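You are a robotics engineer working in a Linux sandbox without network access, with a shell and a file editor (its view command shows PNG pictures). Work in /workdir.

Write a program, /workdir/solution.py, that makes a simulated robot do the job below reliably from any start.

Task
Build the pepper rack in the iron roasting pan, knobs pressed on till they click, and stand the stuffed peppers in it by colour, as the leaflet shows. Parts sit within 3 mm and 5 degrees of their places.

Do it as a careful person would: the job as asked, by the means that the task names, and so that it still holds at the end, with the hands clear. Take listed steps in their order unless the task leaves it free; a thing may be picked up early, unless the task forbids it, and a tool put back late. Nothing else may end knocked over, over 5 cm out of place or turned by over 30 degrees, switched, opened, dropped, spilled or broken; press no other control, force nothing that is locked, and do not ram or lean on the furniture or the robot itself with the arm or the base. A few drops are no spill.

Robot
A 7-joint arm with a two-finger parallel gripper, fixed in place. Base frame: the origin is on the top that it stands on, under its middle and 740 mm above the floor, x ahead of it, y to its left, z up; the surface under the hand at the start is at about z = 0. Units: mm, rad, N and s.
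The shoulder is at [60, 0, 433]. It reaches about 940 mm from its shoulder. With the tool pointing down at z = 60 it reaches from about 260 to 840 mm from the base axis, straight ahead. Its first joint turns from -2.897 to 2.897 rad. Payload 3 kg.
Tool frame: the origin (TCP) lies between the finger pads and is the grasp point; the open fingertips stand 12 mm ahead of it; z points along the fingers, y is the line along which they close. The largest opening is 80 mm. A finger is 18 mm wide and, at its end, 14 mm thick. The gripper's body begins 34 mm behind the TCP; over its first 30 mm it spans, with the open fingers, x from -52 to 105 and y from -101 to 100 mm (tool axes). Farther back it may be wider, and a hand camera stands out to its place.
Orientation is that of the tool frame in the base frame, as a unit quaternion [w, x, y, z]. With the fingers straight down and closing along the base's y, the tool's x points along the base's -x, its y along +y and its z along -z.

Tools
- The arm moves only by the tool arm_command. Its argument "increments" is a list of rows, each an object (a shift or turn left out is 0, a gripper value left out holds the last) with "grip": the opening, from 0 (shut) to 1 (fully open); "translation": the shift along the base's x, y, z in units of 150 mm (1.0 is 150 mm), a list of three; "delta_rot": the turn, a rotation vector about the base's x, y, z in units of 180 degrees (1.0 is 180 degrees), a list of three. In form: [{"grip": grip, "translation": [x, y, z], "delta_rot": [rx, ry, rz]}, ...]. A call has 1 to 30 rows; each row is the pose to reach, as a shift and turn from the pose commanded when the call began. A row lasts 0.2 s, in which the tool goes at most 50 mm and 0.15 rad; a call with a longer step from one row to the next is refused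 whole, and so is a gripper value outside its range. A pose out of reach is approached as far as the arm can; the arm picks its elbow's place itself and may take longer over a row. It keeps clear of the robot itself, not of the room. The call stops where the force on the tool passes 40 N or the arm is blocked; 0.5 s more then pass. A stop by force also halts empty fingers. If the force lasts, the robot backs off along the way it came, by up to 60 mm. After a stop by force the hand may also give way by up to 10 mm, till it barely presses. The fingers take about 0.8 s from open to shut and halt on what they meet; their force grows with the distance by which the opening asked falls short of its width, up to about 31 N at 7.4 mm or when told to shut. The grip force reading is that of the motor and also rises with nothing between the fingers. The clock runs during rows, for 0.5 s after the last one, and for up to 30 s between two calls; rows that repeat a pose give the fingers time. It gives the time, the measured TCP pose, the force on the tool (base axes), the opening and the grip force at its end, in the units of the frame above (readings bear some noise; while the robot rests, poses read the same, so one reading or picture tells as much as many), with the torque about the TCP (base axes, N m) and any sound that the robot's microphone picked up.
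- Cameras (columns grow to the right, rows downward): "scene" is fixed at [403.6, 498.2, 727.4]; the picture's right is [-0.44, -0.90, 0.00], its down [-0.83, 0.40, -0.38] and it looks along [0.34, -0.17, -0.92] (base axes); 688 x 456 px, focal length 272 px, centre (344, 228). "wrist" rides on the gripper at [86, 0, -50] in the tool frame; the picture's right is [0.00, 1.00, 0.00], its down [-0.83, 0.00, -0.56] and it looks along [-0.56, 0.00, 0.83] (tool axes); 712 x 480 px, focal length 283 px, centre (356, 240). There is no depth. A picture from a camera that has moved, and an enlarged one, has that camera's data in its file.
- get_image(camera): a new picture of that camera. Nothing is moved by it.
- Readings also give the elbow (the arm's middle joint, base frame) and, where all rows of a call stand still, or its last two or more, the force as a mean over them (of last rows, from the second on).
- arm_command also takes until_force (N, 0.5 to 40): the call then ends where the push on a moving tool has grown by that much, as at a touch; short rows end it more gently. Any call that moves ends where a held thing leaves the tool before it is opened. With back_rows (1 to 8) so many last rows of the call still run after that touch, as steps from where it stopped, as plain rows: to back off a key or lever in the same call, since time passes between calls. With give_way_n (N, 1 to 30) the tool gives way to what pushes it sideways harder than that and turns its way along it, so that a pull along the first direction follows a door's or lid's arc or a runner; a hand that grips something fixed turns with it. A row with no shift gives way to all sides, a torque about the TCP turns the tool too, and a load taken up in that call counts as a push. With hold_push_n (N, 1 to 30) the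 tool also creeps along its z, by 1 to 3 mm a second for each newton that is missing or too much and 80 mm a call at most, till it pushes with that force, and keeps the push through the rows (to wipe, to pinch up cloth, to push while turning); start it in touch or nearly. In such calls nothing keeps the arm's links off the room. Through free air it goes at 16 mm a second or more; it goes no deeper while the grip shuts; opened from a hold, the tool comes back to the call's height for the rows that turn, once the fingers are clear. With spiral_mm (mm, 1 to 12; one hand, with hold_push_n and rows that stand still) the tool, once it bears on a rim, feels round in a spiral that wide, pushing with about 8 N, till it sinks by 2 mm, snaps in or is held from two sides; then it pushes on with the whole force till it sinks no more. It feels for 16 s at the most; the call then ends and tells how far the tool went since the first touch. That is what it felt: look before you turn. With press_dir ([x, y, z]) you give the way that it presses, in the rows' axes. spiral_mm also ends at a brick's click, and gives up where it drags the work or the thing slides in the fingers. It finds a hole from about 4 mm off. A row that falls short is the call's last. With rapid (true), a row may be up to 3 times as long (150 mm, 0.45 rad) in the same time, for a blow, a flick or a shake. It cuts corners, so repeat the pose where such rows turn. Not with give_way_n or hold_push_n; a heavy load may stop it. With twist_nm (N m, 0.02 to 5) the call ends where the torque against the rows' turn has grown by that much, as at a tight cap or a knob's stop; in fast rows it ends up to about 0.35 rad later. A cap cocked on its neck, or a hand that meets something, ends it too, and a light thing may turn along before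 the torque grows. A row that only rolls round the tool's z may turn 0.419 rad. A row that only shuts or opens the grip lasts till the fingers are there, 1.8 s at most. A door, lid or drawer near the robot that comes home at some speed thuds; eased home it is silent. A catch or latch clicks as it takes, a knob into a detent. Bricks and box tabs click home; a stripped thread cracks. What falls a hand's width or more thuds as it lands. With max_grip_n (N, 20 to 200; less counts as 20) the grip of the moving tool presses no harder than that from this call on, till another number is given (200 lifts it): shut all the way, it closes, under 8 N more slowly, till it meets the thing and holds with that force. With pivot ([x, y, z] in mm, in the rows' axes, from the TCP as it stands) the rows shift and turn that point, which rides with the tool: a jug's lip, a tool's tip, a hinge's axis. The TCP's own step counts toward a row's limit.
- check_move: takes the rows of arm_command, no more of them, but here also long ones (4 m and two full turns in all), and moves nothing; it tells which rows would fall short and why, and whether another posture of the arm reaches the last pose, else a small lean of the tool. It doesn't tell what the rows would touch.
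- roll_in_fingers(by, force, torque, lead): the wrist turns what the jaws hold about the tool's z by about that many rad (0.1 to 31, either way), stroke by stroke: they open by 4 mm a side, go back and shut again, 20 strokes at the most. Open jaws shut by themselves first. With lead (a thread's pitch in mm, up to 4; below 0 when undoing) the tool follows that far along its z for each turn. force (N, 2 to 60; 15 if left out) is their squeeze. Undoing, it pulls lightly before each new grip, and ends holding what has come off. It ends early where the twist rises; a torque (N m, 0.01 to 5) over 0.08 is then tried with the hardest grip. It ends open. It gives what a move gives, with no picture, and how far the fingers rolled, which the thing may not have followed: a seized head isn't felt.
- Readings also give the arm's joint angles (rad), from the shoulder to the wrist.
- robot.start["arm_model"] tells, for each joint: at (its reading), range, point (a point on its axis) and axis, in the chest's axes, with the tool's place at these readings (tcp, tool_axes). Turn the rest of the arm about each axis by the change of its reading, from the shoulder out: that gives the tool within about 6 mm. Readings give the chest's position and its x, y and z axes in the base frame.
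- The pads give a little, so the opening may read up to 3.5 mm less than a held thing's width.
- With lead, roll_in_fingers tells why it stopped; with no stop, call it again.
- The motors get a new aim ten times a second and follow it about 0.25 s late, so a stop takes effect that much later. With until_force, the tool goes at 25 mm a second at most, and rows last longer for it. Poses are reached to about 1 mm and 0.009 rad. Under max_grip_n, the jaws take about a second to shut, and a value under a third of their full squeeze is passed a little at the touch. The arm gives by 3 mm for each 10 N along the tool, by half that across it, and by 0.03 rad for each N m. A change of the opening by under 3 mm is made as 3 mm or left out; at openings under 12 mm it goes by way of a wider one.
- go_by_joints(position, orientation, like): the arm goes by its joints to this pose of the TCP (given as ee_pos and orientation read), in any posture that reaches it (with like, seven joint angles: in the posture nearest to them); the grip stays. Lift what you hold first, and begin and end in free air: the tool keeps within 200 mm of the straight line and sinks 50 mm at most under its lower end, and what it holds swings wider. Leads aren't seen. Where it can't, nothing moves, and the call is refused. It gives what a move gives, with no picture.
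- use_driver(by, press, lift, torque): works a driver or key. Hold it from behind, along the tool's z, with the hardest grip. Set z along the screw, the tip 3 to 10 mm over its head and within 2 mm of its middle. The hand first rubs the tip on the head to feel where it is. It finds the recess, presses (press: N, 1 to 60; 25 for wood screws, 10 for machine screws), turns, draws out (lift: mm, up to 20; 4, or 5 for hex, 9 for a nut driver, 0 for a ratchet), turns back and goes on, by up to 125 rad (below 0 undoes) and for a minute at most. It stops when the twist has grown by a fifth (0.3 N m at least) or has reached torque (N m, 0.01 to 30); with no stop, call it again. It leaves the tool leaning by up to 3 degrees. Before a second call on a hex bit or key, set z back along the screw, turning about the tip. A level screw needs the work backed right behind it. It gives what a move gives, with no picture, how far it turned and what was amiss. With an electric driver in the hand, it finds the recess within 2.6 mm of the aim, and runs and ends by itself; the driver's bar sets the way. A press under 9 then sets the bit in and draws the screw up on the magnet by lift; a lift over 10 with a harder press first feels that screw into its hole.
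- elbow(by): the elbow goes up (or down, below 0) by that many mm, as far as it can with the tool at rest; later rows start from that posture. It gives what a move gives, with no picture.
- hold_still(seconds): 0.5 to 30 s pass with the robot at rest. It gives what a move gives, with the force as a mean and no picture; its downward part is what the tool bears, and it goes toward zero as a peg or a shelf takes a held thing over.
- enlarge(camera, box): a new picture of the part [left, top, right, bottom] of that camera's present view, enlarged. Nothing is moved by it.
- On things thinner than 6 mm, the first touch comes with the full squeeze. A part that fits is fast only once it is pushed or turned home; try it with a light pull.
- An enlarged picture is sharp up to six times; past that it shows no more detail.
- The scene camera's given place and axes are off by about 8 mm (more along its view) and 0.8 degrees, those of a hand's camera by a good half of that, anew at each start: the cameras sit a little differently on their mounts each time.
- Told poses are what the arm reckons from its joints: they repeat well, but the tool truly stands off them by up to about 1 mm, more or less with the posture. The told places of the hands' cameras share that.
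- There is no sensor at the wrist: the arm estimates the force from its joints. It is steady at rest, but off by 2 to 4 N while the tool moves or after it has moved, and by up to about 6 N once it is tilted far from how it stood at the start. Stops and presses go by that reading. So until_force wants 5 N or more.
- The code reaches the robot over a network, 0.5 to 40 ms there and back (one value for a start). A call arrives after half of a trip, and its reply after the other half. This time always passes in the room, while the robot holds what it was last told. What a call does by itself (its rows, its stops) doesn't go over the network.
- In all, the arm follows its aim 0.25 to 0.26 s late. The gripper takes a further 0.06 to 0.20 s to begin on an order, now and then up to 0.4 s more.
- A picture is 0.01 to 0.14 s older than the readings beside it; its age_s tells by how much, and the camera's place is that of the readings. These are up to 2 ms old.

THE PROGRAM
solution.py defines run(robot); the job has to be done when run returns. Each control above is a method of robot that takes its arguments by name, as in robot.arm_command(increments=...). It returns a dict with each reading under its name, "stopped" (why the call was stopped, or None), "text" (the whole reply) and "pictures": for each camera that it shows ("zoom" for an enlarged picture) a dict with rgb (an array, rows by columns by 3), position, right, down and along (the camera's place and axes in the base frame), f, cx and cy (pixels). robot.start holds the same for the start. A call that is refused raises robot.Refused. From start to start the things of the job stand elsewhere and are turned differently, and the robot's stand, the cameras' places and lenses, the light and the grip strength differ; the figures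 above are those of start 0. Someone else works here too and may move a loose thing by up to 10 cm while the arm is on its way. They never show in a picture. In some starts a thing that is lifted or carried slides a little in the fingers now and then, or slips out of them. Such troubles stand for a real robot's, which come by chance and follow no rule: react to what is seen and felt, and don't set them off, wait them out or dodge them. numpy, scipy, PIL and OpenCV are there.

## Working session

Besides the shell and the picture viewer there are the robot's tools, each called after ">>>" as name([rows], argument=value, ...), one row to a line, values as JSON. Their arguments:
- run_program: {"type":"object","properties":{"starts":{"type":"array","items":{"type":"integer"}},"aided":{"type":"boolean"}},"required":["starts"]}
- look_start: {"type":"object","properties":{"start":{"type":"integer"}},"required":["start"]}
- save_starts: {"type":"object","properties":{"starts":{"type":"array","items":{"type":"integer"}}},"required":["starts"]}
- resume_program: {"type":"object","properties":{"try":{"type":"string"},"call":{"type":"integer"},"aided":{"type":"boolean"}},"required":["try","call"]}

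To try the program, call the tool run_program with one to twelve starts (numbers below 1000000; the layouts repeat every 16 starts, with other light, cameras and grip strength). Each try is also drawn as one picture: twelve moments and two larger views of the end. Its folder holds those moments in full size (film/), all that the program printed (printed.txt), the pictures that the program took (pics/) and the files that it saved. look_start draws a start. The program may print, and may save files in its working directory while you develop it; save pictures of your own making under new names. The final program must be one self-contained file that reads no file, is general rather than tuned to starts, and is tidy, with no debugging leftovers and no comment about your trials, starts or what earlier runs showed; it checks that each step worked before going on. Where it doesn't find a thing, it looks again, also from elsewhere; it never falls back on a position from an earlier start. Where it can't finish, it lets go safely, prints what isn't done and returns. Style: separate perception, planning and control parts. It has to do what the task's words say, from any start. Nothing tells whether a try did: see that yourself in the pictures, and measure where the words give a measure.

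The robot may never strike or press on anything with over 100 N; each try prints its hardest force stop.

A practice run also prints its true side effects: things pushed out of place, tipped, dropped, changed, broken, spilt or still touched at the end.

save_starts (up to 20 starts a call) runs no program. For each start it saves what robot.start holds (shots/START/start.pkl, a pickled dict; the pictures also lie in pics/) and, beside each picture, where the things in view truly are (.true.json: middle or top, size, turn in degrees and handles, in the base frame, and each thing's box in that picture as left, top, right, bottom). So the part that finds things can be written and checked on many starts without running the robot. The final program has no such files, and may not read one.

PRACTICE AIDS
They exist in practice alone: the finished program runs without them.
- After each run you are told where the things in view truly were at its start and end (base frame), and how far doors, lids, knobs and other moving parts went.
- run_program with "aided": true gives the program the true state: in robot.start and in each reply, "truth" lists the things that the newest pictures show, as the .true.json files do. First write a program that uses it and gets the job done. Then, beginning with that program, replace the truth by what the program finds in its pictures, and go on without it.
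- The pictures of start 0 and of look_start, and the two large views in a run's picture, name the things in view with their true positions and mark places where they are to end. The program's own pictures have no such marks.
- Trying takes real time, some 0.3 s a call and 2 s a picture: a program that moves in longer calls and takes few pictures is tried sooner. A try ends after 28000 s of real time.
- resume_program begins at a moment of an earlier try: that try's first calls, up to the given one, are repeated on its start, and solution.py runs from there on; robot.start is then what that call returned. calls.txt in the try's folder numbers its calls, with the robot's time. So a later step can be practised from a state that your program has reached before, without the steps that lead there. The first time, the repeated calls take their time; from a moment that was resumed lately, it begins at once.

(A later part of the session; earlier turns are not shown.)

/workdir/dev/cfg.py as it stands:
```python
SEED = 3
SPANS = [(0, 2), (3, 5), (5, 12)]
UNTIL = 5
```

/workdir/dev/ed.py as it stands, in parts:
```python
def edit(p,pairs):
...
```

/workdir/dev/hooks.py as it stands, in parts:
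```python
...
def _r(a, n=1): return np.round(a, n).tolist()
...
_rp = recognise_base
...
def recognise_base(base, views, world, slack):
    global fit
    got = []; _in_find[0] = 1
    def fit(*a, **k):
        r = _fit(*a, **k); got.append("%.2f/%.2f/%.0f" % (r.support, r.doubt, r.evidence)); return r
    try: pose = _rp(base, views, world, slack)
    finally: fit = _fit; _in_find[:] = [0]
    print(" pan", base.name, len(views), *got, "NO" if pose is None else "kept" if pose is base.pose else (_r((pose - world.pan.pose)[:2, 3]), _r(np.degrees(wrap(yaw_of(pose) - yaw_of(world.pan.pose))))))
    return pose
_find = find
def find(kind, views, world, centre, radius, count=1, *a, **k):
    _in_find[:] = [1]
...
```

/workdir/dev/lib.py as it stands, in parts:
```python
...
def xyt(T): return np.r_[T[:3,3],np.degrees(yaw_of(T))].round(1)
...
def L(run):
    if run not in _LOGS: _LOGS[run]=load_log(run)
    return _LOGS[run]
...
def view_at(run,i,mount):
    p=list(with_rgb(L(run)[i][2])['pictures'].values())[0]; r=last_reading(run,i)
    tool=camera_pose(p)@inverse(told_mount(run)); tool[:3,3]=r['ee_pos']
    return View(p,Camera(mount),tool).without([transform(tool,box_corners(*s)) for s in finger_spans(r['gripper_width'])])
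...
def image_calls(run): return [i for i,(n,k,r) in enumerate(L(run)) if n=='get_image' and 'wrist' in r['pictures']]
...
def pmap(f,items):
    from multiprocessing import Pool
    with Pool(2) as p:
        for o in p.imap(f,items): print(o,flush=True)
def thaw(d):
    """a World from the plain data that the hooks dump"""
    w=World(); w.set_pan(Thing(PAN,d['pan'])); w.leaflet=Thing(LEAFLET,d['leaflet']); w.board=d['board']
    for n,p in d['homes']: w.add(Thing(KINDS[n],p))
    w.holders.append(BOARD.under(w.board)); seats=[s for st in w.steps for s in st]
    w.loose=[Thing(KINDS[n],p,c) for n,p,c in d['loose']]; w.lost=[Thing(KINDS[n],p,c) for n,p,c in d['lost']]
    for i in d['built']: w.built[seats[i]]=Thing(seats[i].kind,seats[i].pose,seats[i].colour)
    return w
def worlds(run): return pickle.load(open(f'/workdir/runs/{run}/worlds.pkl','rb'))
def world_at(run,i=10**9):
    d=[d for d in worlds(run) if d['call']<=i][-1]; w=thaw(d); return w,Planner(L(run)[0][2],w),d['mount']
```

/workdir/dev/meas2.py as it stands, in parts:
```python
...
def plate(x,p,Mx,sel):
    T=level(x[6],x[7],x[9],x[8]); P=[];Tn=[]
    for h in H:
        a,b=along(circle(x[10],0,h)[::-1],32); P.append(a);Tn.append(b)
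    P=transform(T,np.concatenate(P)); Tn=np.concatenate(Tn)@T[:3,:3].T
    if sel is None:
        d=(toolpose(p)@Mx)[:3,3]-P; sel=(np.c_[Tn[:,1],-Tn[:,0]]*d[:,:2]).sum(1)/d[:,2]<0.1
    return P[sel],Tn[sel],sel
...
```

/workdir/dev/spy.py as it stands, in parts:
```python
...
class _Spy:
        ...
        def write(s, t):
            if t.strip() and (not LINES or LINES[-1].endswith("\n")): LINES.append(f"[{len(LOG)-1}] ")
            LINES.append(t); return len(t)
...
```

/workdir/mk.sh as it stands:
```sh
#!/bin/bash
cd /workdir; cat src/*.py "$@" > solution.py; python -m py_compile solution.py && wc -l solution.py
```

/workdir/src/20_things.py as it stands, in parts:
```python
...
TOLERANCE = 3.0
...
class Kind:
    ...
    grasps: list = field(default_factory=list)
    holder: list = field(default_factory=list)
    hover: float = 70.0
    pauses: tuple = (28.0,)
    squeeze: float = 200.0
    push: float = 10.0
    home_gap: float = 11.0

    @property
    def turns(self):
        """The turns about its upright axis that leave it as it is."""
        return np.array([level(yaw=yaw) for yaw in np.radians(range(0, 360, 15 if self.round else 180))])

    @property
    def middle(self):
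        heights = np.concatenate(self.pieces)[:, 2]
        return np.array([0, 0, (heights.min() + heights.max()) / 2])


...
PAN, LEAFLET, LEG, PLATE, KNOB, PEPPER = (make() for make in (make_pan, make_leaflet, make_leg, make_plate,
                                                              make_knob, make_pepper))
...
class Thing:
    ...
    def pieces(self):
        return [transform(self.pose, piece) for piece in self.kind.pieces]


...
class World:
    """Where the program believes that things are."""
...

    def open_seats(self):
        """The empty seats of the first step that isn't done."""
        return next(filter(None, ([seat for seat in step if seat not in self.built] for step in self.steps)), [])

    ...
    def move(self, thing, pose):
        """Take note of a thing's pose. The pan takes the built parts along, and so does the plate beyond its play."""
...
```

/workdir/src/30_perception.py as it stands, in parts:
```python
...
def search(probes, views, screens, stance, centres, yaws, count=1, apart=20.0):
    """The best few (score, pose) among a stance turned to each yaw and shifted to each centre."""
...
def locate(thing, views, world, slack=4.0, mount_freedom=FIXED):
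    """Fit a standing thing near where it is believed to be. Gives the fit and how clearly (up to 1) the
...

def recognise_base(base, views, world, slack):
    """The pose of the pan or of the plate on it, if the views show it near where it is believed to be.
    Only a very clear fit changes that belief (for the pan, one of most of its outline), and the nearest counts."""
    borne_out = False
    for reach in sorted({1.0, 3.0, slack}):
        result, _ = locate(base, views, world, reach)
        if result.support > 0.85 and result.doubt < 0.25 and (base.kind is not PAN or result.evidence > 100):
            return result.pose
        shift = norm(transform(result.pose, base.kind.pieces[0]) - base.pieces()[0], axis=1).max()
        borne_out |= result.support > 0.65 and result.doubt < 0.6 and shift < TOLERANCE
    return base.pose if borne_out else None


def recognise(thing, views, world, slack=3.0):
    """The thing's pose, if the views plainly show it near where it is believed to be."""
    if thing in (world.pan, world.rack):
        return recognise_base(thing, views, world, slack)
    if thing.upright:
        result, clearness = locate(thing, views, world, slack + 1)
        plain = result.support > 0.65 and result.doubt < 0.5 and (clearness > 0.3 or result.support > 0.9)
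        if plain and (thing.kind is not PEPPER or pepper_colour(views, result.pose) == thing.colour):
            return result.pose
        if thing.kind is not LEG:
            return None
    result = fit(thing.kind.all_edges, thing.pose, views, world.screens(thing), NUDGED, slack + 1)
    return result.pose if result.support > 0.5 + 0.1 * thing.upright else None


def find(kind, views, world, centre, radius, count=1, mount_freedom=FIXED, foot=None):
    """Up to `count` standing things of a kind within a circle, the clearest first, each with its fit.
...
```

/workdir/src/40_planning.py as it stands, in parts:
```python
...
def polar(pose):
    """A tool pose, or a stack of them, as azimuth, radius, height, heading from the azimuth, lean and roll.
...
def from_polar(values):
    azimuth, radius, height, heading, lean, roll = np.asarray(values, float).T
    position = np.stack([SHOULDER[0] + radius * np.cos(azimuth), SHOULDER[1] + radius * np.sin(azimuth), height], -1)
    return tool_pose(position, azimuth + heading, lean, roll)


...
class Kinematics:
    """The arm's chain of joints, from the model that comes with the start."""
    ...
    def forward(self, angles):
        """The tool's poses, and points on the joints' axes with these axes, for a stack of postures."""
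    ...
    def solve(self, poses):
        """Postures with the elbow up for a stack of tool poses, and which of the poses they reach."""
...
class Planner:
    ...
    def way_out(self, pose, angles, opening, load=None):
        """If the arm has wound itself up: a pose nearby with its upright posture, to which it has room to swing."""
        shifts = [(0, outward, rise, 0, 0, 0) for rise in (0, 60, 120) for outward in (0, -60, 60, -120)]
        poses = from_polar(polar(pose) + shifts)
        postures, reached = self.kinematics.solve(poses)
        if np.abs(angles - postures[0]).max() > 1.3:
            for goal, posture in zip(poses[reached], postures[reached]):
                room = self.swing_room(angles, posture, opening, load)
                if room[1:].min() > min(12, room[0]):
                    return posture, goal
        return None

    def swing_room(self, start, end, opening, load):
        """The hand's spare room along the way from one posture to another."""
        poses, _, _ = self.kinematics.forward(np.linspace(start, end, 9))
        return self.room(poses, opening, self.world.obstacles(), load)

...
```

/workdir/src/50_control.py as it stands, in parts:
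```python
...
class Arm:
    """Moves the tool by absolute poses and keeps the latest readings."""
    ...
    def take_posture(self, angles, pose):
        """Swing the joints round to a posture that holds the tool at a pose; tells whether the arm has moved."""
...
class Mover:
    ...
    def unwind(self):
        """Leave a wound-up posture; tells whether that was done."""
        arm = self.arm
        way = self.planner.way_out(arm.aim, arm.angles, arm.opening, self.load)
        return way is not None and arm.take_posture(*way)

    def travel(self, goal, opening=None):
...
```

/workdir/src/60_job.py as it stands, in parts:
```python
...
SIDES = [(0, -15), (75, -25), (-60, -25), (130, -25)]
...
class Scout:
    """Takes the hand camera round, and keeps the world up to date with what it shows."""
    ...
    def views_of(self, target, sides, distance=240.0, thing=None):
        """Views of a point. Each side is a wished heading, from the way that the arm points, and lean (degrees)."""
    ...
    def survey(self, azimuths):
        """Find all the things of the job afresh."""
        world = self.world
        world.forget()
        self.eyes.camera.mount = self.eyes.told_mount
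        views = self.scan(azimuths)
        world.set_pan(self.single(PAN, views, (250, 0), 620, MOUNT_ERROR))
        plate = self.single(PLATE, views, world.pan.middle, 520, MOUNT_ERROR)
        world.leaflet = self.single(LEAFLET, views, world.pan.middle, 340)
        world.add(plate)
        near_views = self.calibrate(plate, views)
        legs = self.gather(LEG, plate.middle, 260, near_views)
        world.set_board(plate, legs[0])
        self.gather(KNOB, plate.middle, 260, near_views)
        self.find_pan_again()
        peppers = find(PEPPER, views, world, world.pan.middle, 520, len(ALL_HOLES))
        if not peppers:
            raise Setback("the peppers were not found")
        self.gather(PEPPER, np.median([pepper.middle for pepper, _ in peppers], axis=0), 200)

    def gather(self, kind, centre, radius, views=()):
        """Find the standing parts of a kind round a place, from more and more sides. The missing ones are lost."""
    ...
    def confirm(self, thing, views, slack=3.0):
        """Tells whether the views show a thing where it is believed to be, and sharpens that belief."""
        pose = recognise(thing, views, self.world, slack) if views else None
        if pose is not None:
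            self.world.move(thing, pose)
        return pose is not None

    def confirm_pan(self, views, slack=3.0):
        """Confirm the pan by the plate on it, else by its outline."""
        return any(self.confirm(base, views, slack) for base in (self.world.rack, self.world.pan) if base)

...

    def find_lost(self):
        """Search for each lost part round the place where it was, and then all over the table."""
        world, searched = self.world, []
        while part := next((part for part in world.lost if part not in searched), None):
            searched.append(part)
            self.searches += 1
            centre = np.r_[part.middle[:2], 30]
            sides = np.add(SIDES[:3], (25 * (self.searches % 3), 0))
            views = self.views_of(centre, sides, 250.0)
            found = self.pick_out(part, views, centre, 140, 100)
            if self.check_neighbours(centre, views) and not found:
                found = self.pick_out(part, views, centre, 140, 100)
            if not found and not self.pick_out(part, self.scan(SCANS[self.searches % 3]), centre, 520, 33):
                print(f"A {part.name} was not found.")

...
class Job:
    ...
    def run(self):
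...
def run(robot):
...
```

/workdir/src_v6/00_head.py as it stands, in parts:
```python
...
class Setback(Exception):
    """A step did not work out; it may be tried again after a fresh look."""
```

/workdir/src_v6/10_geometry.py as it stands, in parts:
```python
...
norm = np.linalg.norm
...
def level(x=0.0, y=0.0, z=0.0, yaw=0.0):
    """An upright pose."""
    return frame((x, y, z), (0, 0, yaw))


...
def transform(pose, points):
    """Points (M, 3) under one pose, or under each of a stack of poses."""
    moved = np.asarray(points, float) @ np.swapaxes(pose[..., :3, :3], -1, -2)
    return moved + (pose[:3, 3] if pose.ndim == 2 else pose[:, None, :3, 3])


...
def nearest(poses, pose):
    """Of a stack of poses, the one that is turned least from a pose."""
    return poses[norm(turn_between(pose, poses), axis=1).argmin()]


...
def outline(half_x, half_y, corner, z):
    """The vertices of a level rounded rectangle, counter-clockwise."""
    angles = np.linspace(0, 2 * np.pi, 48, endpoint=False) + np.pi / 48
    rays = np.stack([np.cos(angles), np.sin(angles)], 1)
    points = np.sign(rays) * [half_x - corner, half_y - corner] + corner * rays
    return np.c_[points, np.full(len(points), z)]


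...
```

```bash
cd /workdir && cat > /tmp/e4.py <<'E'
exec(open('dev/ed.py').read())
edit('src/20_things.py',[
('''    def open_seats(self):
''','''    @property
    def bases(self):
        """The things that show where the pan is, the plainest first."""
        return [base for base in (self.rack, self.pan) if base is not None]

    def open_seats(self):
'''),
])
edit('src/30_perception.py',[
('''def recognise_base(base, views, world, slack):
    """The pose of the pan or of the plate on it, if the views show it near where it is believed to be.
    Only a very clear fit changes that belief (for the pan, one of most of its outline), and the nearest counts."""
''','''def recognise_base(base, views, world, slack, surely=False):
    """The pose of the pan or of the plate on it, if the views show it near where it is believed to be. Only a
    very clear fit (for the pan, one of most of its outline) is sure and changes that belief; the nearest counts."""
'''),
('''    return base.pose if borne_out else None
''','''    return base.pose if borne_out and not surely else None
'''),
('''    if thing in (world.pan, world.rack):
''','''    if thing in world.bases:
'''),
])
s=open('src/60_job.py').read()
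a=s.index('    def confirm_pan(self'); b=s.index('    def find_lost(self')
s=s[:a]+'''    def confirm_pan(self, views):
        """Confirm the pan by the plate on it, else by its outline."""
        return any(self.confirm(base, views) for base in self.world.bases)

    def measure_pan(self, views):
        """Fit the pan where it is believed to be, else where a search leads; tells whether a fit was sure."""
        world, believed = self.world, self.world.pan.pose
        near = ((base, base.pose) for base in world.bases)
        far = ((base, nearest(moved.pose @ base.kind.turns, base.pose)) for base in world.bases
               for moved, _ in find(base.kind, views, World(), base.middle, 130, foot=base.pose[2, 3]))
        for base, guess in chain(near, far):
            world.move(base, guess)
            pose = recognise_base(base, views, world, 10, surely=True)
            if pose is not None:
                world.move(base, pose)
                return True
            world.move(world.pan, believed)
        return False

    def find_pan_again(self, measured_before=True):
        """Measure the pan from several sides. If it is partly hidden, views that bear out an earlier measure do."""
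        views = []
        for sides in (SIDES[:3], SIDES[3:]):
            views += self.views_of(self.world.pan.middle, sides, 270.0)
            if views and self.measure_pan(views):
                return
        if not (measured_before and self.confirm_pan(views)):
            raise Setback("the pan was not found again")

'''+s[b:]
s=s.replace('''        self.gather(KNOB, plate.middle, 260, near_views)
        self.find_pan_again()
''','''        self.gather(KNOB, plate.middle, 260, near_views)
        self.find_pan_again(measured_before=False)
''')
open('src/60_job.py','w').write(s)
h=open('dev/hooks.py').read()
h=h.replace("def recognise_base(base, views, world, slack):","def recognise_base(base, views, world, slack, surely=False):").replace("_rp(base, views, world, slack)","_rp(base, views, world, slack, surely)")
open('dev/hooks.py','w').write(h)
E
python /tmp/e4.py; grep -n "confirm_pan\|self.confirm(" src/*.py | cut -c1-150
cat > dev/r7.py <<'E'
# offline: the pan's measure from wrong first guesses
exec(open('/workdir/dev/lib.py').read())
import re
def one(run):
    out=open(f'/workdir/runs/{run}/out.txt').read()
    i=int(re.search(r'\[(\d+)\]  pan pan 3',out).group(1))
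    idx=[j for j in image_calls(run) if j<=i][-3:]
    res=[]
    t=[t for t in L(run)[0][2].get('truth',[]) if 'pan' in t['name']]
    for dx,dy in ((0,0),(14,0),(-14,0),(7,0),(-7,0),(0,8),(0,-8),(22,0),(-22,3),(50,-40)):
        w,pl,m=world_at(run,i+15); 
        if dx==0==dy:
            views=[view_at(run,j,m) for j in idx]
            sc=Scout.__new__(Scout); sc.world=w; ok=sc.measure_pan(views); ref=w.pan.pose; res.append((ok,xyt(ref).tolist(),t[0]['centre'][:2] if t else None)); continue
        w.move(w.pan,ref@level(dx,dy)); sc.world=w; ok=sc.measure_pan(views)
        res.append(round(float(norm((w.pan.pose-ref)[:2,3])),1) if ok else 'NO')
    return run,res
runs=[os.path.basename(d) for d in sorted(glob.glob('/workdir/runs/02[5-8]_*'))]
for r in pmap(one,runs): print(*r)
E
OMP_NUM_THREADS=1 timeout 560 python dev/r7.py 2>&1 | cut -c1-170
```

```text
src/60_job.py:111:    def confirm_pan(self, views):
src/60_job.py:113:        return any(self.confirm(base, views) for base in self.world.bases)
src/60_job.py:137:        if not (measured_before and self.confirm_pan(views)):
src/60_job.py:180:        if part.kind is PEPPER and part.upright and self.confirm(part, views, 8):
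src/60_job.py:199:        gone = [part for part in world.loose if norm(part.middle - centre) < 160 and not self.confirm(part, views)
src/60_job.py:353:            if spot.owner is world.pan and not scout.confirm_pan([scout.look(world.pan)]):
src/60_job.py:417:        self.scout.confirm_pan(views)
('025_start132', [(True, [531.4, 133.7, 0.0, -140.1], [531.0, 133.0]), 0.0, 0.0, 0.0, 0.0, 0.0, 0.0, 0.0, 0.0, 0.0])
('025_start133', [(True, [283.3, 72.4, 0.0, -89.2], [283.0, 73.0]), 0.0, 0.0, 0.0, 0.0, 0.0, 0.0, 0.0, 0.0, 0.0])
('025_start134', [(True, [527.6, 136.9, 0.0, -128.2], [528.0, 138.0]), 0.0, 0.0, 0.0, 0.0, 0.0, 0.0, 0.0, 0.0, 0.0])
('025_start135', [(True, [325.5, -58.4, 0.0, -135.8], [325.0, -58.0]), 0.0, 0.0, 0.0, 0.0, 0.0, 0.0, 0.0, 0.0, 0.0])
('025_start138', [(True, [491.8, -109.4, 0.0, -45.9], [492.0, -109.0]), 0.0, 0.0, 0.0, 0.0, 0.0, 0.0, 0.0, 0.0, 0.0])
('025_start139', [(True, [304.0, 201.1, 0.0, -166.2], [304.0, 201.0]), 0.0, 0.0, 0.0, 0.0, 0.0, 0.0, 0.0, 0.0, 0.0])
('025_start141', [(True, [533.7, 134.5, 0.0, -130.7], [534.0, 135.0]), 0.0, 0.0, 0.0, 0.0, 0.0, 0.0, 0.0, 0.0, 0.0])
('025_start143', [(True, [264.5, 178.3, 0.0, -89.4], [264.0, 178.0]), 0.0, 0.0, 0.0, 0.0, 0.0, 0.0, 28.6, 0.0, 0.0])
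('026_start144', [(True, [541.7, 153.5, 0.0, -136.0], [543.0, 153.0]), 0.0, 0.0, 0.0, 0.0, 0.0, 0.0, 0.0, 0.0, 0.0])
('026_start145', [(True, [278.6, -94.9, 0.0, -136.8], [278.0, -95.0]), 0.0, 0.0, 0.0, 0.0, 0.0, 0.0, 0.0, 0.0, 0.0])
multiprocessing.pool.RemoteTraceback: 
"""
Traceback (most recent call last):
  File "/workdir/dev/r7.py", line 11, in one
    w,pl,m=world_at(run,i+15);
           ~~~~~~~~^^^^^^^^^^
  File "<string>", line 142, in world_at
IndexError: list index out of range
"""

The above exception was the direct cause of the following exception:

Traceback (most recent call last):
  File "/workdir/dev/r7.py", line 19, in <module>
    for r in pmap(one,runs): print(*r)
             ~~~~^^^^^^^^^^
  File "<string>", line 131, in pmap
IndexError: list index out of range
```

```bash
cd /workdir && cat > /tmp/e5.py <<'E'
exec(open('dev/ed.py').read())
s=open('src/30_perception.py').read()
a=s.index('def recognise_base('); b=s.index('def recognise(thing')
s=s[:a]+'''def is_sure(base, result):
    """Tells whether a fit of the pan or of the plate on it is very clear; for the pan, one of most of its outline."""
    return result.support > 0.85 and result.doubt < 0.25 and (base.kind is not PAN or result.evidence > 100)


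def recognise_base(base, views, world, slack):
    """The pose of the pan or of the plate on it, if the views show it near where it is believed to be.
    Only a sure fit changes that belief, and the nearest counts."""
    borne_out = False
    for reach in (1.0, slack):
        result, _ = locate(base, views, world, reach)
        if is_sure(base, result):
            return result.pose
        shift = norm(transform(result.pose, base.kind.pieces[0]) - base.pieces()[0], axis=1).max()
        borne_out |= result.support > 0.65 and result.doubt < 0.6 and shift < TOLERANCE
    return base.pose if borne_out else None


'''+s[b:]
open('src/30_perception.py','w').write(s)
s=open('src/60_job.py').read()
a=s.index('    def measure_pan(self'); b=s.index('    def find_pan_again(self')
s=s[:a]+'''    def measure_pan(self, views):
        """Fit the pan where it is believed to be and where a search leads; tells whether the best fit was sure."""
        world, believed = self.world, self.world.pan.pose
        for base in world.bases:
            found, fits = find(base.kind, views, World(), base.middle, 130, foot=base.pose[2, 3]), []
            for guess in [base.pose] + [nearest(moved.pose @ base.kind.turns, base.pose) for moved, _ in found]:
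                world.move(base, guess)
                fits += [locate(base, views, world, slack)[0] for slack in (2, 16)]
            world.move(world.pan, believed)
            best = max(fits, key=lambda result: result.evidence)
            if is_sure(base, best):
                world.move(base, best.pose)
                return True
        return False

'''+s[b:]
open('src/60_job.py','w').write(s)
h=open('dev/hooks.py').read()
h=h.replace("def recognise_base(base, views, world, slack, surely=False):","def recognise_base(base, views, world, slack):").replace("_rp(base, views, world, slack, surely)","_rp(base, views, world, slack)")
h=h.replace("_find = find\n",'''_mp = Scout.measure_pan
def _mp2(self, views):
    before = self.world.pan.pose; ok = _mp(self, views)
    print(" measure pan", len(views), ok, _r((self.world.pan.pose - before)[:2, 3])); return ok
Scout.measure_pan = _mp2
_find = find
''')
open('dev/hooks.py','w').write(h)
r=open('dev/r7.py').read().replace("world_at(run,i+15); ","thaw(worlds(run)[0])").replace("((0,0),(14,0),(-14,0),(7,0),(-7,0),(0,8),(0,-8),(22,0),(-22,3),(50,-40))","((0,0),(14,0),(-14,0),(28,0),(-28,0),(50,-40))").replace("02[5-8]_*","02[3-8]_*").replace("print(*r)","print(r,flush=True)")
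open('dev/r7.py','w').write(r)
E
python /tmp/e5.py; sed -n 128,146p dev/lib.py | cut -c1-220
```

```text
def pmap(f,items):
    from multiprocessing import Pool
    with Pool(2) as p:
        for o in p.imap(f,items): print(o,flush=True)
def thaw(d):
    """a World from the plain data that the hooks dump"""
    w=World(); w.set_pan(Thing(PAN,d['pan'])); w.leaflet=Thing(LEAFLET,d['leaflet']); w.board=d['board']
    for n,p in d['homes']: w.add(Thing(KINDS[n],p))
    w.holders.append(BOARD.under(w.board)); seats=[s for st in w.steps for s in st]
    w.loose=[Thing(KINDS[n],p,c) for n,p,c in d['loose']]; w.lost=[Thing(KINDS[n],p,c) for n,p,c in d['lost']]
    for i in d['built']: w.built[seats[i]]=Thing(seats[i].kind,seats[i].pose,seats[i].colour)
    return w
def worlds(run): return pickle.load(open(f'/workdir/runs/{run}/worlds.pkl','rb'))
def world_at(run,i=10**9):
    d=[d for d in worlds(run) if d['call']<=i][-1]; w=thaw(d); return w,Planner(L(run)[0][2],w),d['mount']
```

```bash
cd /workdir && cat > dev/r7.py <<'E'
# offline: the pan's measure from wrong first guesses
exec(open('/workdir/dev/lib.py').read())
import re
def one(run):
    out=open(f'/workdir/runs/{run}/out.txt').read()
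    i=int(re.search(r'\[(\d+)\]  pan pan 3',out).group(1))
    idx=[j for j in image_calls(run) if j<=i][-3:]
    d=worlds(run)[0]; views=[view_at(run,j,d['mount']) for j in idx]
    t=[t for t in L(run)[0][2].get('truth',[]) if 'pan' in t['name']][0]
    ref=level(*t['centre'][:2],0,np.radians(t['yaw'])); res=[]
    for dx,dy in ((0,0),(14,0),(-14,0),(28,0),(-28,0),(50,-40)):
        w=thaw(d); w.loose=[p for p in w.loose if p.kind is not PEPPER]; sc=Scout.__new__(Scout); sc.world=w
        w.move(w.pan,ref@level(dx,dy)); ok=sc.measure_pan(views)
        res.append(round(float(norm((w.pan.pose-ref)[:2,3])),1) if ok else 'NO')
    return run[-3:]+' '+' '.join(map(str,res))
runs=sorted({os.path.basename(d)[-3:]:os.path.basename(d) for d in sorted(glob.glob('/workdir/runs/02[3-8]_*'))}.values())
pmap(one,runs)
E
OMP_NUM_THREADS=1 timeout 570 python dev/r7.py 2>&1 | cut -c1-170 | paste - - - -
```

```text
    result = (True, func(*args, **kwds))	                    ~~~~^^^^^^^^^^^^^^^	  File "/workdir/dev/r7.py", line 6, in one	    i=int(re.search(r'\[(\d+)\]  pan pan 3',out).group(1))
          ^^^^^^^^^^^^^^^^^^^^^^^^^^^^^^^^^^^^^^^^^^^^	AttributeError: 'NoneType' object has no attribute 'group'	"""	
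The above exception was the direct cause of the following exception:		Traceback (most recent call last):	  File "/workdir/dev/r7.py", line 17, in <module>
    raise value	AttributeError: 'NoneType' object has no attribute 'group'		
```

```bash
cd /workdir && sed -i "s|    i=int(re.search(r'\\\\\[(\\\\d+)\\\\\]  pan pan 3',out).group(1))|XX|" dev/r7.py && python - <<'E'
s=open('/workdir/dev/r7.py').read()
import re
s=re.sub(r"(XX|    i=int\(re.search.*)\n","    m=re.search(r'\\\\[(\\\\d+)\\\\]  (pan pan|measure pan) 3',out)\n    if not m: return run+' -'\n    i=int(m.group(1))\n",s)
open('/workdir/dev/r7.py','w').write(s)
E
sed -n 4,9p dev/r7.py; OMP_NUM_THREADS=1 timeout 570 python dev/r7.py 2>&1 | cut -c1-170 | paste - - - -
```

```text
def one(run):
    out=open(f'/workdir/runs/{run}/out.txt').read()
    m=re.search(r'\[(\d+)\]  (pan pan|measure pan) 3',out)
    if not m: return run+' -'
    i=int(m.group(1))
    idx=[j for j in image_calls(run) if j<=i][-3:]
023_start124 -	023_start125 -	023_start126 -	023_start128 -
023_start129 -	023_start131 -	024_start127 -	024_start130 -
024_start136 -	024_start137 -	024_start140 -	024_start142 -
132 0.8 0.8 0.8 0.8 0.8 0.8	133 0.7 0.7 0.7 0.7 0.7 0.7	134 1.1 1.1 1.1 1.1 1.1 1.1	135 0.6 0.6 0.6 0.6 0.6 0.6
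138 0.4 0.4 0.4 0.4 0.4 0.4	139 0.1 0.1 0.1 0.1 0.1 0.1	141 0.6 0.6 0.6 0.6 0.6 0.6	143 0.6 0.6 0.6 0.6 0.6 0.6
144 1.4 1.4 1.4 1.4 1.4 1.4	145 0.6 0.6 0.6 0.6 0.6 0.6	148 0.5 0.5 0.5 0.5 0.5 0.5	149 0.4 0.4 0.4 0.4 0.4 0.4
150 1.0 1.0 1.0 1.0 1.0 1.0	151 0.3 0.3 0.3 0.3 0.3 0.3	146 0.5 0.5 0.5 0.5 0.5 0.5	147 0.6 0.6 0.6 NO NO 0.6
152 0.6 0.6 0.6 0.6 0.6 0.6	153 0.8 0.8 0.8 0.8 0.8 0.8	154 1.0 1.0 1.0 1.0 1.0 1.0	156 0.6 0.6 0.6 0.6 0.6 0.6
157 0.7 0.7 0.7 0.7 0.7 0.7	155 0.5 0.5 0.5 0.5 0.5 0.5	158 0.1 0.1 0.1 0.1 0.1 0.1	159 0.5 0.5 0.5 0.5 0.5 0.5
161 0.4 0.4 0.4 0.4 0.4 0.4	162 0.4 0.4 0.4 0.4 0.4 0.4	163 0.1 0.1 0.1 NO NO 0.1	165 0.5 0.5 0.5 0.5 0.5 0.5
167 0.6 0.6 0.6 0.6 0.6 0.6			
```

```bash
cd /workdir && cat > /tmp/e6.py <<'E'
exec(open('dev/ed.py').read())
edit('src/60_job.py',[
('''        """Fit the pan where it is believed to be and where a search leads; tells whether the best fit was sure."""
''','''        """Fit the pan where it is believed to be and where a search leads; tells whether the best fit was sure.
        The slots' edges can pass for the pan's ends, so each guess is also shifted lengthwise."""
'''),
('''            for guess in [base.pose] + [nearest(moved.pose @ base.kind.turns, base.pose) for moved, _ in found]:
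                world.move(base, guess)
                fits += [locate(base, views, world, slack)[0] for slack in (2, 16)]
''','''            guesses = [base.pose] + [nearest(moved.pose @ base.kind.turns, base.pose) for moved, _ in found]
            for guess, (shift, slack) in product(guesses, ((0, 2), (0, 8), (-14, 8), (14, 8), (-28, 8), (28, 8))):
                world.move(base, guess @ level(x=shift))
                fits.append(locate(base, views, world, slack)[0])
'''),
])
E
python /tmp/e6.py; sed -i 's/02\[3-8\]_/02[5-8]_/; s/((0,0),(14,0),(-14,0),(28,0),(-28,0),(50,-40))/((14,0),(28,0),(-28,0),(43,3),(50,-40))/' dev/r7.py; time OMP_NUM_THREADS=1 timeout 570 python dev/r7.py 2>&1 | cut -c1-170 | paste - - - -
```

```text
132 0.8 0.8 0.8 0.8 0.8	133 0.7 0.7 0.7 0.7 0.7	134 1.1 1.1 1.1 1.1 1.1	135 0.6 0.6 0.6 0.6 0.6
138 0.4 0.4 0.4 0.4 0.4	139 0.1 0.1 0.1 0.1 0.1	141 0.6 0.6 0.6 0.6 0.6	143 0.6 0.6 0.6 0.6 0.6
144 1.4 1.4 1.4 1.4 1.4	145 0.6 0.6 0.6 0.6 0.6	148 0.5 0.5 0.5 0.5 0.5	149 0.4 0.4 0.4 0.4 0.4
150 1.0 1.0 1.0 1.0 1.0	151 0.3 0.3 0.3 0.3 0.3	146 0.5 0.5 0.5 0.5 0.5	147 0.6 0.6 0.6 0.6 0.6
152 0.6 0.6 0.6 0.6 0.6	153 0.8 0.8 0.8 0.8 0.8	154 1.0 1.0 1.0 1.0 1.0	156 0.6 0.6 0.6 0.6 0.6
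157 0.7 0.7 0.7 0.7 0.7	155 0.5 0.5 0.5 0.5 0.5	158 0.1 0.1 0.1 0.1 0.1	159 0.5 0.5 0.5 0.5 0.5
161 0.4 0.4 0.4 0.4 0.4	162 0.4 0.4 0.4 0.4 0.4	163 0.1 0.1 0.1 0.1 0.1	165 0.5 0.5 0.5 0.5 0.5
167 0.6 0.6 0.6 0.6 0.6			
real	1m46.846s
user	3m17.938s
sys	0m8.578s
```

```bash
cd /workdir && cat > dev/exp_flip.py <<'E'

def run(robot):
    import pickle
    arm = Arm(robot); K = Kinematics(pickle.loads(START0)); q = arm.angles
    print(q, arm.pose[:3, 3])
    def attempt(tag, posture, pose):
        ok = arm.take_posture(posture, pose); print(tag, ok, np.round(arm.angles, 2), arm.pose[:3, 3].round()); return ok
    poses = from_polar(polar(arm.pose) + [(0, o, r, 0, 0, 0) for r in (0, 60, 120) for o in (-120, -60, 0)])
    P, ok = K.solve(poses)
    for i, (p, T) in enumerate(zip(P, poses)):
        if attempt(i, p, T): return
    # in stages
    for share in (0.25, 0.5, 0.75, 1):
        mid = q + share * (P[3] - q); attempt(share, mid, K.forward(mid[None])[0][0])
E
python - <<'E'
import pickle
exec(open('/workdir/dev/lib.py').read())
s=L('028_start155')[0][2]
d={'arm_model':json.loads(json.dumps(s['arm_model'],default=lambda a:np.asarray(a).tolist())),'chest position':list(map(float,s['chest position']))}
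open('/workdir/dev/exp_start.py','w').write('\nSTART0 = %r\n'%pickle.dumps(d))
E
./mk.sh dev/exp_start.py dev/exp_flip.py; sed -n 110,114p runs/028_start155/calls.txt
```

```text
2065 solution.py
110 174.8 s check_move
111 177.7 s arm_command
112 177.8 s get_image
113 178.0 s enlarge
114 178.3 s check_move
```

>>> resume_program(try="028_start155", call=111)

```text
start 155: the program ran to its end; ended at 184 s after 13 calls; force stops 0; side effects: roast leg is still touched; picture: runs/029_start155/film.png
truly, at the start (base frame, mm): iron roasting pan middle [304.0, 201.0, 10.0], turned -166.0 degrees; rack leg middle [236.0, -25.0, 38.0], turned -90.0 degrees; rack leg middle [236.0, -95.0, 38.0], turned -90.0 degrees; holed plate middle [386.0, -130.0, 29.0], turned -90.0 degrees; stuffed pepper middle [230.0, 549.0, 40.0], turned -90.0 degrees; stuffed pepper middle [286.0, 493.0, 40.0], turned -90.0 degrees; stuffed pepper middle [286.0, 381.0, 40.0], turned -90.0 degrees; stuffed pepper middle [342.0, 437.0, 40.0], turned -90.0 degrees; stuffed pepper middle [230.0, 493.0, 40.0], turned -90.0 degrees; stuffed pepper middle [230.0, 381.0, 40.0], turned -90.0 degrees; stuffed pepper middle [342.0, 549.0, 40.0], turned -90.0 degrees; stuffed pepper middle [286.0, 437.0, 40.0], turned -90.0 degrees; stuffed pepper middle [230.0, 437.0, 40.0], turned -90.0 degrees; stuffed pepper middle [286.0, 549.0, 40.0], turned -90.0 degrees; stuffed pepper middle [342.0, 381.0, 40.0], turned -90.0 degrees; wooden knob middle [236.0, -165.0, 24.0], turned 90.0 degrees
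truly, at the end (base frame, mm): iron roasting pan middle [304.0, 201.0, 10.0], turned -166.0 degrees; rack leg middle [236.0, -25.0, 38.0], turned -90.0 degrees; rack leg middle [307.0, 175.0, 158.0], turned 111.0 degrees; holed plate middle [386.0, -130.0, 29.0], turned -90.0 degrees; stuffed pepper middle [230.0, 549.0, 40.0], turned -90.0 degrees; stuffed pepper middle [286.0, 493.0, 40.0], turned -90.0 degrees; stuffed pepper middle [286.0, 381.0, 40.0], turned -90.0 degrees; stuffed pepper middle [342.0, 437.0, 40.0], turned -90.0 degrees; stuffed pepper middle [230.0, 493.0, 40.0], turned -90.0 degrees; stuffed pepper middle [230.0, 381.0, 40.0], turned -90.0 degrees; stuffed pepper middle [342.0, 549.0, 40.0], turned -90.0 degrees; stuffed pepper middle [286.0, 437.0, 40.0], turned -90.0 degrees; stuffed pepper middle [230.0, 437.0, 40.0], turned -90.0 degrees; stuffed pepper middle [286.0, 549.0, 40.0], turned -90.0 degrees; stuffed pepper middle [342.0, 381.0, 40.0], turned -90.0 degrees; wooden knob middle [236.0, -165.0, 24.0], turned 90.0 degrees
[ 0.047  0.759  0.599  2.11   2.29  -0.536 -0.525] [424.  190.9 105.2]
0 False [ 0.05  0.76  0.6   2.11  2.29 -0.54 -0.52] [424. 191. 105.]
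1 False [ 0.05  0.76  0.6   2.11  2.29 -0.54 -0.52] [424. 191. 105.]
2 False [ 0.05  0.76  0.6   2.11  2.29 -0.54 -0.52] [424. 191. 105.]
3 False [ 0.05  0.76  0.6   2.11  2.29 -0.54 -0.52] [424. 191. 105.]
4 False [ 0.05  0.76  0.6   2.11  2.29 -0.54 -0.52] [424. 191. 105.]
5 False [ 0.05  0.76  0.6   2.11  2.29 -0.54 -0.52] [424. 191. 105.]
6 False [ 0.05  0.76  0.6   2.11  2.29 -0.54 -0.52] [424. 191. 105.]
7 False [ 0.05  0.76  0.6   2.11  2.29 -0.54 -0.52] [424. 191. 105.]
8 False [ 0.05  0.76  0.6   2.11  2.29 -0.54 -0.52] [424. 191. 105.]
0.25 True [ 0.15  0.58  0.46  2.33  1.74 -0.38  0.04] [477. 151. 128.]
0.5 True [ 0.28  0.39  0.3   2.57  1.17 -0.22  0.63] [480. 152. 158.]
0.75 True [ 0.38  0.2   0.16  2.79  0.65 -0.06  1.17] [426. 156. 171.]
1 True [ 0.52  0.02 -0.03  3.02  0.05  0.09  1.78] [326. 140. 168.]
```

```bash
cd /workdir && cat > /tmp/e7.py <<'E'
exec(open('dev/ed.py').read())
edit('src/40_planning.py',[
('''        """If the arm has wound itself up: a pose nearby with its upright posture, to which it has room to swing."""
''','''        """If the arm has wound itself up: a free swing to an upright posture nearby, in stages of posture and pose."""
'''),
('''        poses = from_polar(polar(pose) + shifts)
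        postures, reached = self.kinematics.solve(poses)
        if np.abs(angles - postures[0]).max() > 1.3:
            for goal, posture in zip(poses[reached], postures[reached]):
                room = self.swing_room(angles, posture, opening, load)
                if room[1:].min() > min(12, room[0]):
                    return posture, goal
        return None
''','''        postures, reached = self.kinematics.solve(from_polar(polar(pose) + shifts))
        if np.abs(angles - postures[0]).max() > 1.3:
            for posture in postures[reached]:
                room = self.swing_room(angles, posture, opening, load)
                if room[1:].min() > min(12, room[0]):
                    stages = np.linspace(angles, posture, 6)[1:]
                    return list(zip(stages, self.kinematics.forward(stages)[0]))
        return []
'''),
])
edit('src/50_control.py',[
('''        way = self.planner.way_out(arm.aim, arm.angles, arm.opening, self.load)
        return way is not None and arm.take_posture(*way)
''','''        stages = self.planner.way_out(arm.aim, arm.angles, arm.opening, self.load)
        return bool(stages) and all(arm.take_posture(*stage) for stage in stages)
'''),
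])
E
python /tmp/e7.py; ./mk.sh dev/hooks.py dev/cfg.py dev/drop.py dev/spy.py; grep -v " see \|^.*find " runs/028_start162/out.txt | cut -c1-150 | sed -n 2,30p
```

```text
2203 solution.py
[70]  pan pan 3 1.00/0.08/336 ([-0.1, 0.1], 0.0)
[80] fallen knob 140 7 0.85/0.60[115, -225, 49] az158 tilt176 0.77/0.84[39, -307, 11] az-138 tilt90 0.78/0.84[39, -307, 11] az-138 tilt90
[89]  refit knob sup 0.96 clear 0.86 doubt 0.15 ev 191 [39, -306, 13] az-138 tilt87 3
[93] TAKE leg 6.3 [3.0, -30.0, -0.0] [-46.0, -30.0] [0.0, 0.0, 56.0]  145.1
[105]  hand leg sup 0.78 doubt 0.20 [0.0, -0.6, -0.8] [0.0, -0.0, 0.2]
[106]  pan pan 1 0.75/0.26/53 0.96/0.09/83 kept
[110]  seated [0.0, -0.1, -0.8] [] True
[122]  refit leg sup 0.75 clear 0.91 doubt 0.19 ev 192 [485, 71, 35] az0 tilt0 3
[127] TAKE leg 2.8 [9.0, -42.0, 0.0] [-35.0, -42.0] [0.0, 0.0, 43.0]  183.4
[134] DROP leg 0 of 15 [165.0, -180.0, 121.0]
[136] Setback: dropped on purpose.
[148]  pan pan 3 1.00/0.09/279 ([-0.2, 0.1], 0.0)
[158] fallen leg 140 16 0.95/0.92[140, -199, 12] az-140 tilt90 0.95/0.92[140, -199, 11] az-140 tilt90 0.68/0.71[170, -202, 14] az40 tilt87
[168]  refit leg sup 0.91 clear 0.92 doubt 0.12 ev 234 [141, -200, 11] az-140 tilt89 3
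[177] fallen knob 140 7 0.96/0.87[70, -229, 21] az-131 tilt82 0.96/0.87[70, -229, 21] az-131 tilt82 0.50/0.85[45, -303, 24] az-136 tilt74
[187]  refit knob sup 0.94 clear 0.87 doubt 0.13 ev 183 [70, -229, 20] az-131 tilt84 3
[187] Setback: no way was found to move a leg.
[200]  pan pan 3 1.00/0.09/277 ([0.4, -0.2], -0.0)
[220]  refit leg sup 0.94 clear 0.92 doubt 0.09 ev 248 [141, -200, 11] az-140 tilt89 3
[220] Setback: no way was found to move a leg.
[233]  pan pan 3 1.00/0.09/278 ([0.0, 0.0], -0.0)
[253]  refit leg sup 0.92 clear 0.92 doubt 0.10 ev 246 [141, -200, 11] az-140 tilt89 3
[253] Setback: no way was found to move a leg.
[266]  pan pan 3 1.00/0.08/279 ([-0.2, -0.0], -0.0)
[287]  refit leg sup 0.82 clear 0.92 doubt 0.10 ev 205 [140, -200, 10] az-140 tilt90 3
[292] TAKE leg 20.4 [114.0, 8.0, 0.0] [-131.0, 8.0] [7.9, 0.0, 52.6] phi-82 slantFalse to [315, -65, 24] az39 tilt90 427.0
[304] Setback: a move ended early: out of reach, approached as far as the arm can.
[309] Setback: the hand could not rise: out of reach, approached as far as the arm can.
[329]  pan pan 3 1.00/0.11/272 ([0.2, 0.0], 0.0)
```

>>> run_program(starts=[155,163], aided=true)

```text
start 155: the program ran to its end; ended at 521 s after 408 calls; force stops 0; side effects: none; picture: runs/030_start155/film.png
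truly, at the start (base frame, mm): iron roasting pan middle [304.0, 201.0, 10.0], turned -166.0 degrees; rack leg middle [236.0, -25.0, 38.0], turned -90.0 degrees; rack leg middle [236.0, -95.0, 38.0], turned -90.0 degrees; holed plate middle [386.0, -130.0, 29.0], turned -90.0 degrees; stuffed pepper middle [230.0, 549.0, 40.0], turned -90.0 degrees; stuffed pepper middle [286.0, 493.0, 40.0], turned -90.0 degrees; stuffed pepper middle [286.0, 381.0, 40.0], turned -90.0 degrees; stuffed pepper middle [342.0, 437.0, 40.0], turned -90.0 degrees; stuffed pepper middle [230.0, 493.0, 40.0], turned -90.0 degrees; stuffed pepper middle [230.0, 381.0, 40.0], turned -90.0 degrees; stuffed pepper middle [342.0, 549.0, 40.0], turned -90.0 degrees; stuffed pepper middle [286.0, 437.0, 40.0], turned -90.0 degrees; stuffed pepper middle [230.0, 437.0, 40.0], turned -90.0 degrees; stuffed pepper middle [286.0, 549.0, 40.0], turned -90.0 degrees; stuffed pepper middle [342.0, 381.0, 40.0], turned -90.0 degrees; wooden knob middle [236.0, -165.0, 24.0], turned 90.0 degrees
truly, at the end (base frame, mm): iron roasting pan middle [304.0, 201.0, 10.0], turned -166.0 degrees; holed plate middle [303.0, 201.0, 52.0], turned 14.0 degrees; stuffed pepper middle [230.0, 549.0, 40.0], turned -90.0 degrees; stuffed pepper middle [286.0, 493.0, 40.0], turned -90.0 degrees; stuffed pepper middle [286.0, 381.0, 40.0], turned -90.0 degrees; stuffed pepper middle [342.0, 437.0, 40.0], turned -90.0 degrees; stuffed pepper middle [230.0, 493.0, 40.0], turned -90.0 degrees; stuffed pepper middle [230.0, 381.0, 40.0], turned -90.0 degrees; stuffed pepper middle [342.0, 549.0, 40.0], turned -90.0 degrees; stuffed pepper middle [286.0, 437.0, 40.0], turned -90.0 degrees; stuffed pepper middle [230.0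, 437.0, 40.0], turned -90.0 degrees; stuffed pepper middle [286.0, 549.0, 40.0], turned -90.0 degrees; stuffed pepper middle [342.0, 381.0, 40.0], turned -90.0 degrees; wooden knob middle [193.0, 174.0, 64.0], turned 149.0 degrees; wooden knob middle [415.0, 228.0, 64.0], turned -42.0 degrees; rack leaflet middle [591.0, 182.0, 133.0], turned -92.0 degrees
cpu 71 calls 409 [63] Setback: dropped on purpose.|[260] Setback: the knob is not where it was.|[309] Setback: dropped on purpose.|[407] Setback: test is built.

start 163: the program ran to its end; ended at 371 s after 327 calls; force stops 0; side effects: none; picture: runs/030_start163/film.png
truly, at the start (base frame, mm): iron roasting pan middle [373.0, -78.0, 10.0], turned 135.0 degrees; rack leg middle [136.0, -172.0, 38.0], turned -135.0 degrees; rack leg middle [86.0, -222.0, 38.0], turned -135.0 degrees; holed plate middle [167.0, -353.0, 29.0], turned -135.0 degrees; stuffed pepper middle [551.0, 225.0, 40.0], turned -135.0 degrees; stuffed pepper middle [551.0, 146.0, 40.0], turned -135.0 degrees; stuffed pepper middle [472.0, 67.0, 40.0], turned -135.0 degrees; stuffed pepper middle [551.0, 67.0, 40.0], turned -135.0 degrees; stuffed pepper middle [511.0, 186.0, 40.0], turned -135.0 degrees; stuffed pepper middle [432.0, 107.0, 40.0], turned -135.0 degrees; stuffed pepper middle [630.0, 146.0, 40.0], turned -135.0 degrees; stuffed pepper middle [511.0, 107.0, 40.0], turned -135.0 degrees; stuffed pepper middle [472.0, 146.0, 40.0], turned -135.0 degrees; stuffed pepper middle [590.0, 186.0, 40.0], turned -135.0 degrees; stuffed pepper middle [511.0, 27.0, 40.0], turned -135.0 degrees; wooden knob middle [37.0, -271.0, 24.0], turned 45.0 degrees
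truly, at the end (base frame, mm): iron roasting pan middle [373.0, -78.0, 10.0], turned 135.0 degrees; holed plate middle [373.0, -78.0, 52.0], turned -46.0 degrees; stuffed pepper middle [551.0, 225.0, 40.0], turned -135.0 degrees; stuffed pepper middle [472.0, 67.0, 40.0], turned -135.0 degrees; stuffed pepper middle [551.0, 67.0, 40.0], turned -135.0 degrees; stuffed pepper middle [511.0, 186.0, 40.0], turned -135.0 degrees; stuffed pepper middle [432.0, 107.0, 40.0], turned -135.0 degrees; stuffed pepper middle [511.0, 107.0, 40.0], turned -135.0 degrees; stuffed pepper middle [472.0, 146.0, 40.0], turned -135.0 degrees; stuffed pepper middle [511.0, 27.0, 40.0], turned -135.0 degrees; wooden knob middle [292.0, 4.0, 64.0], turned 89.0 degrees; wooden knob middle [453.0, -159.0, 64.0], turned 134.0 degrees; rack leaflet middle [495.0, -315.0, 133.0], turned -134.0 degrees; pepper filling block middle [531.0, 126.0, 18.0], turned -135.0 degrees; ribbed parts board middle [122.0, -307.0, 11.0], turned -135.0 degrees
cpu 40 calls 328 [69] Setback: dropped on purpose.|[265] Setback: dropped on purpose.|[326] Setback: test is built.
```

```bash
cd /workdir && ./mk.sh dev/hooks.py dev/spy.py
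```

```text
2171 solution.py
```

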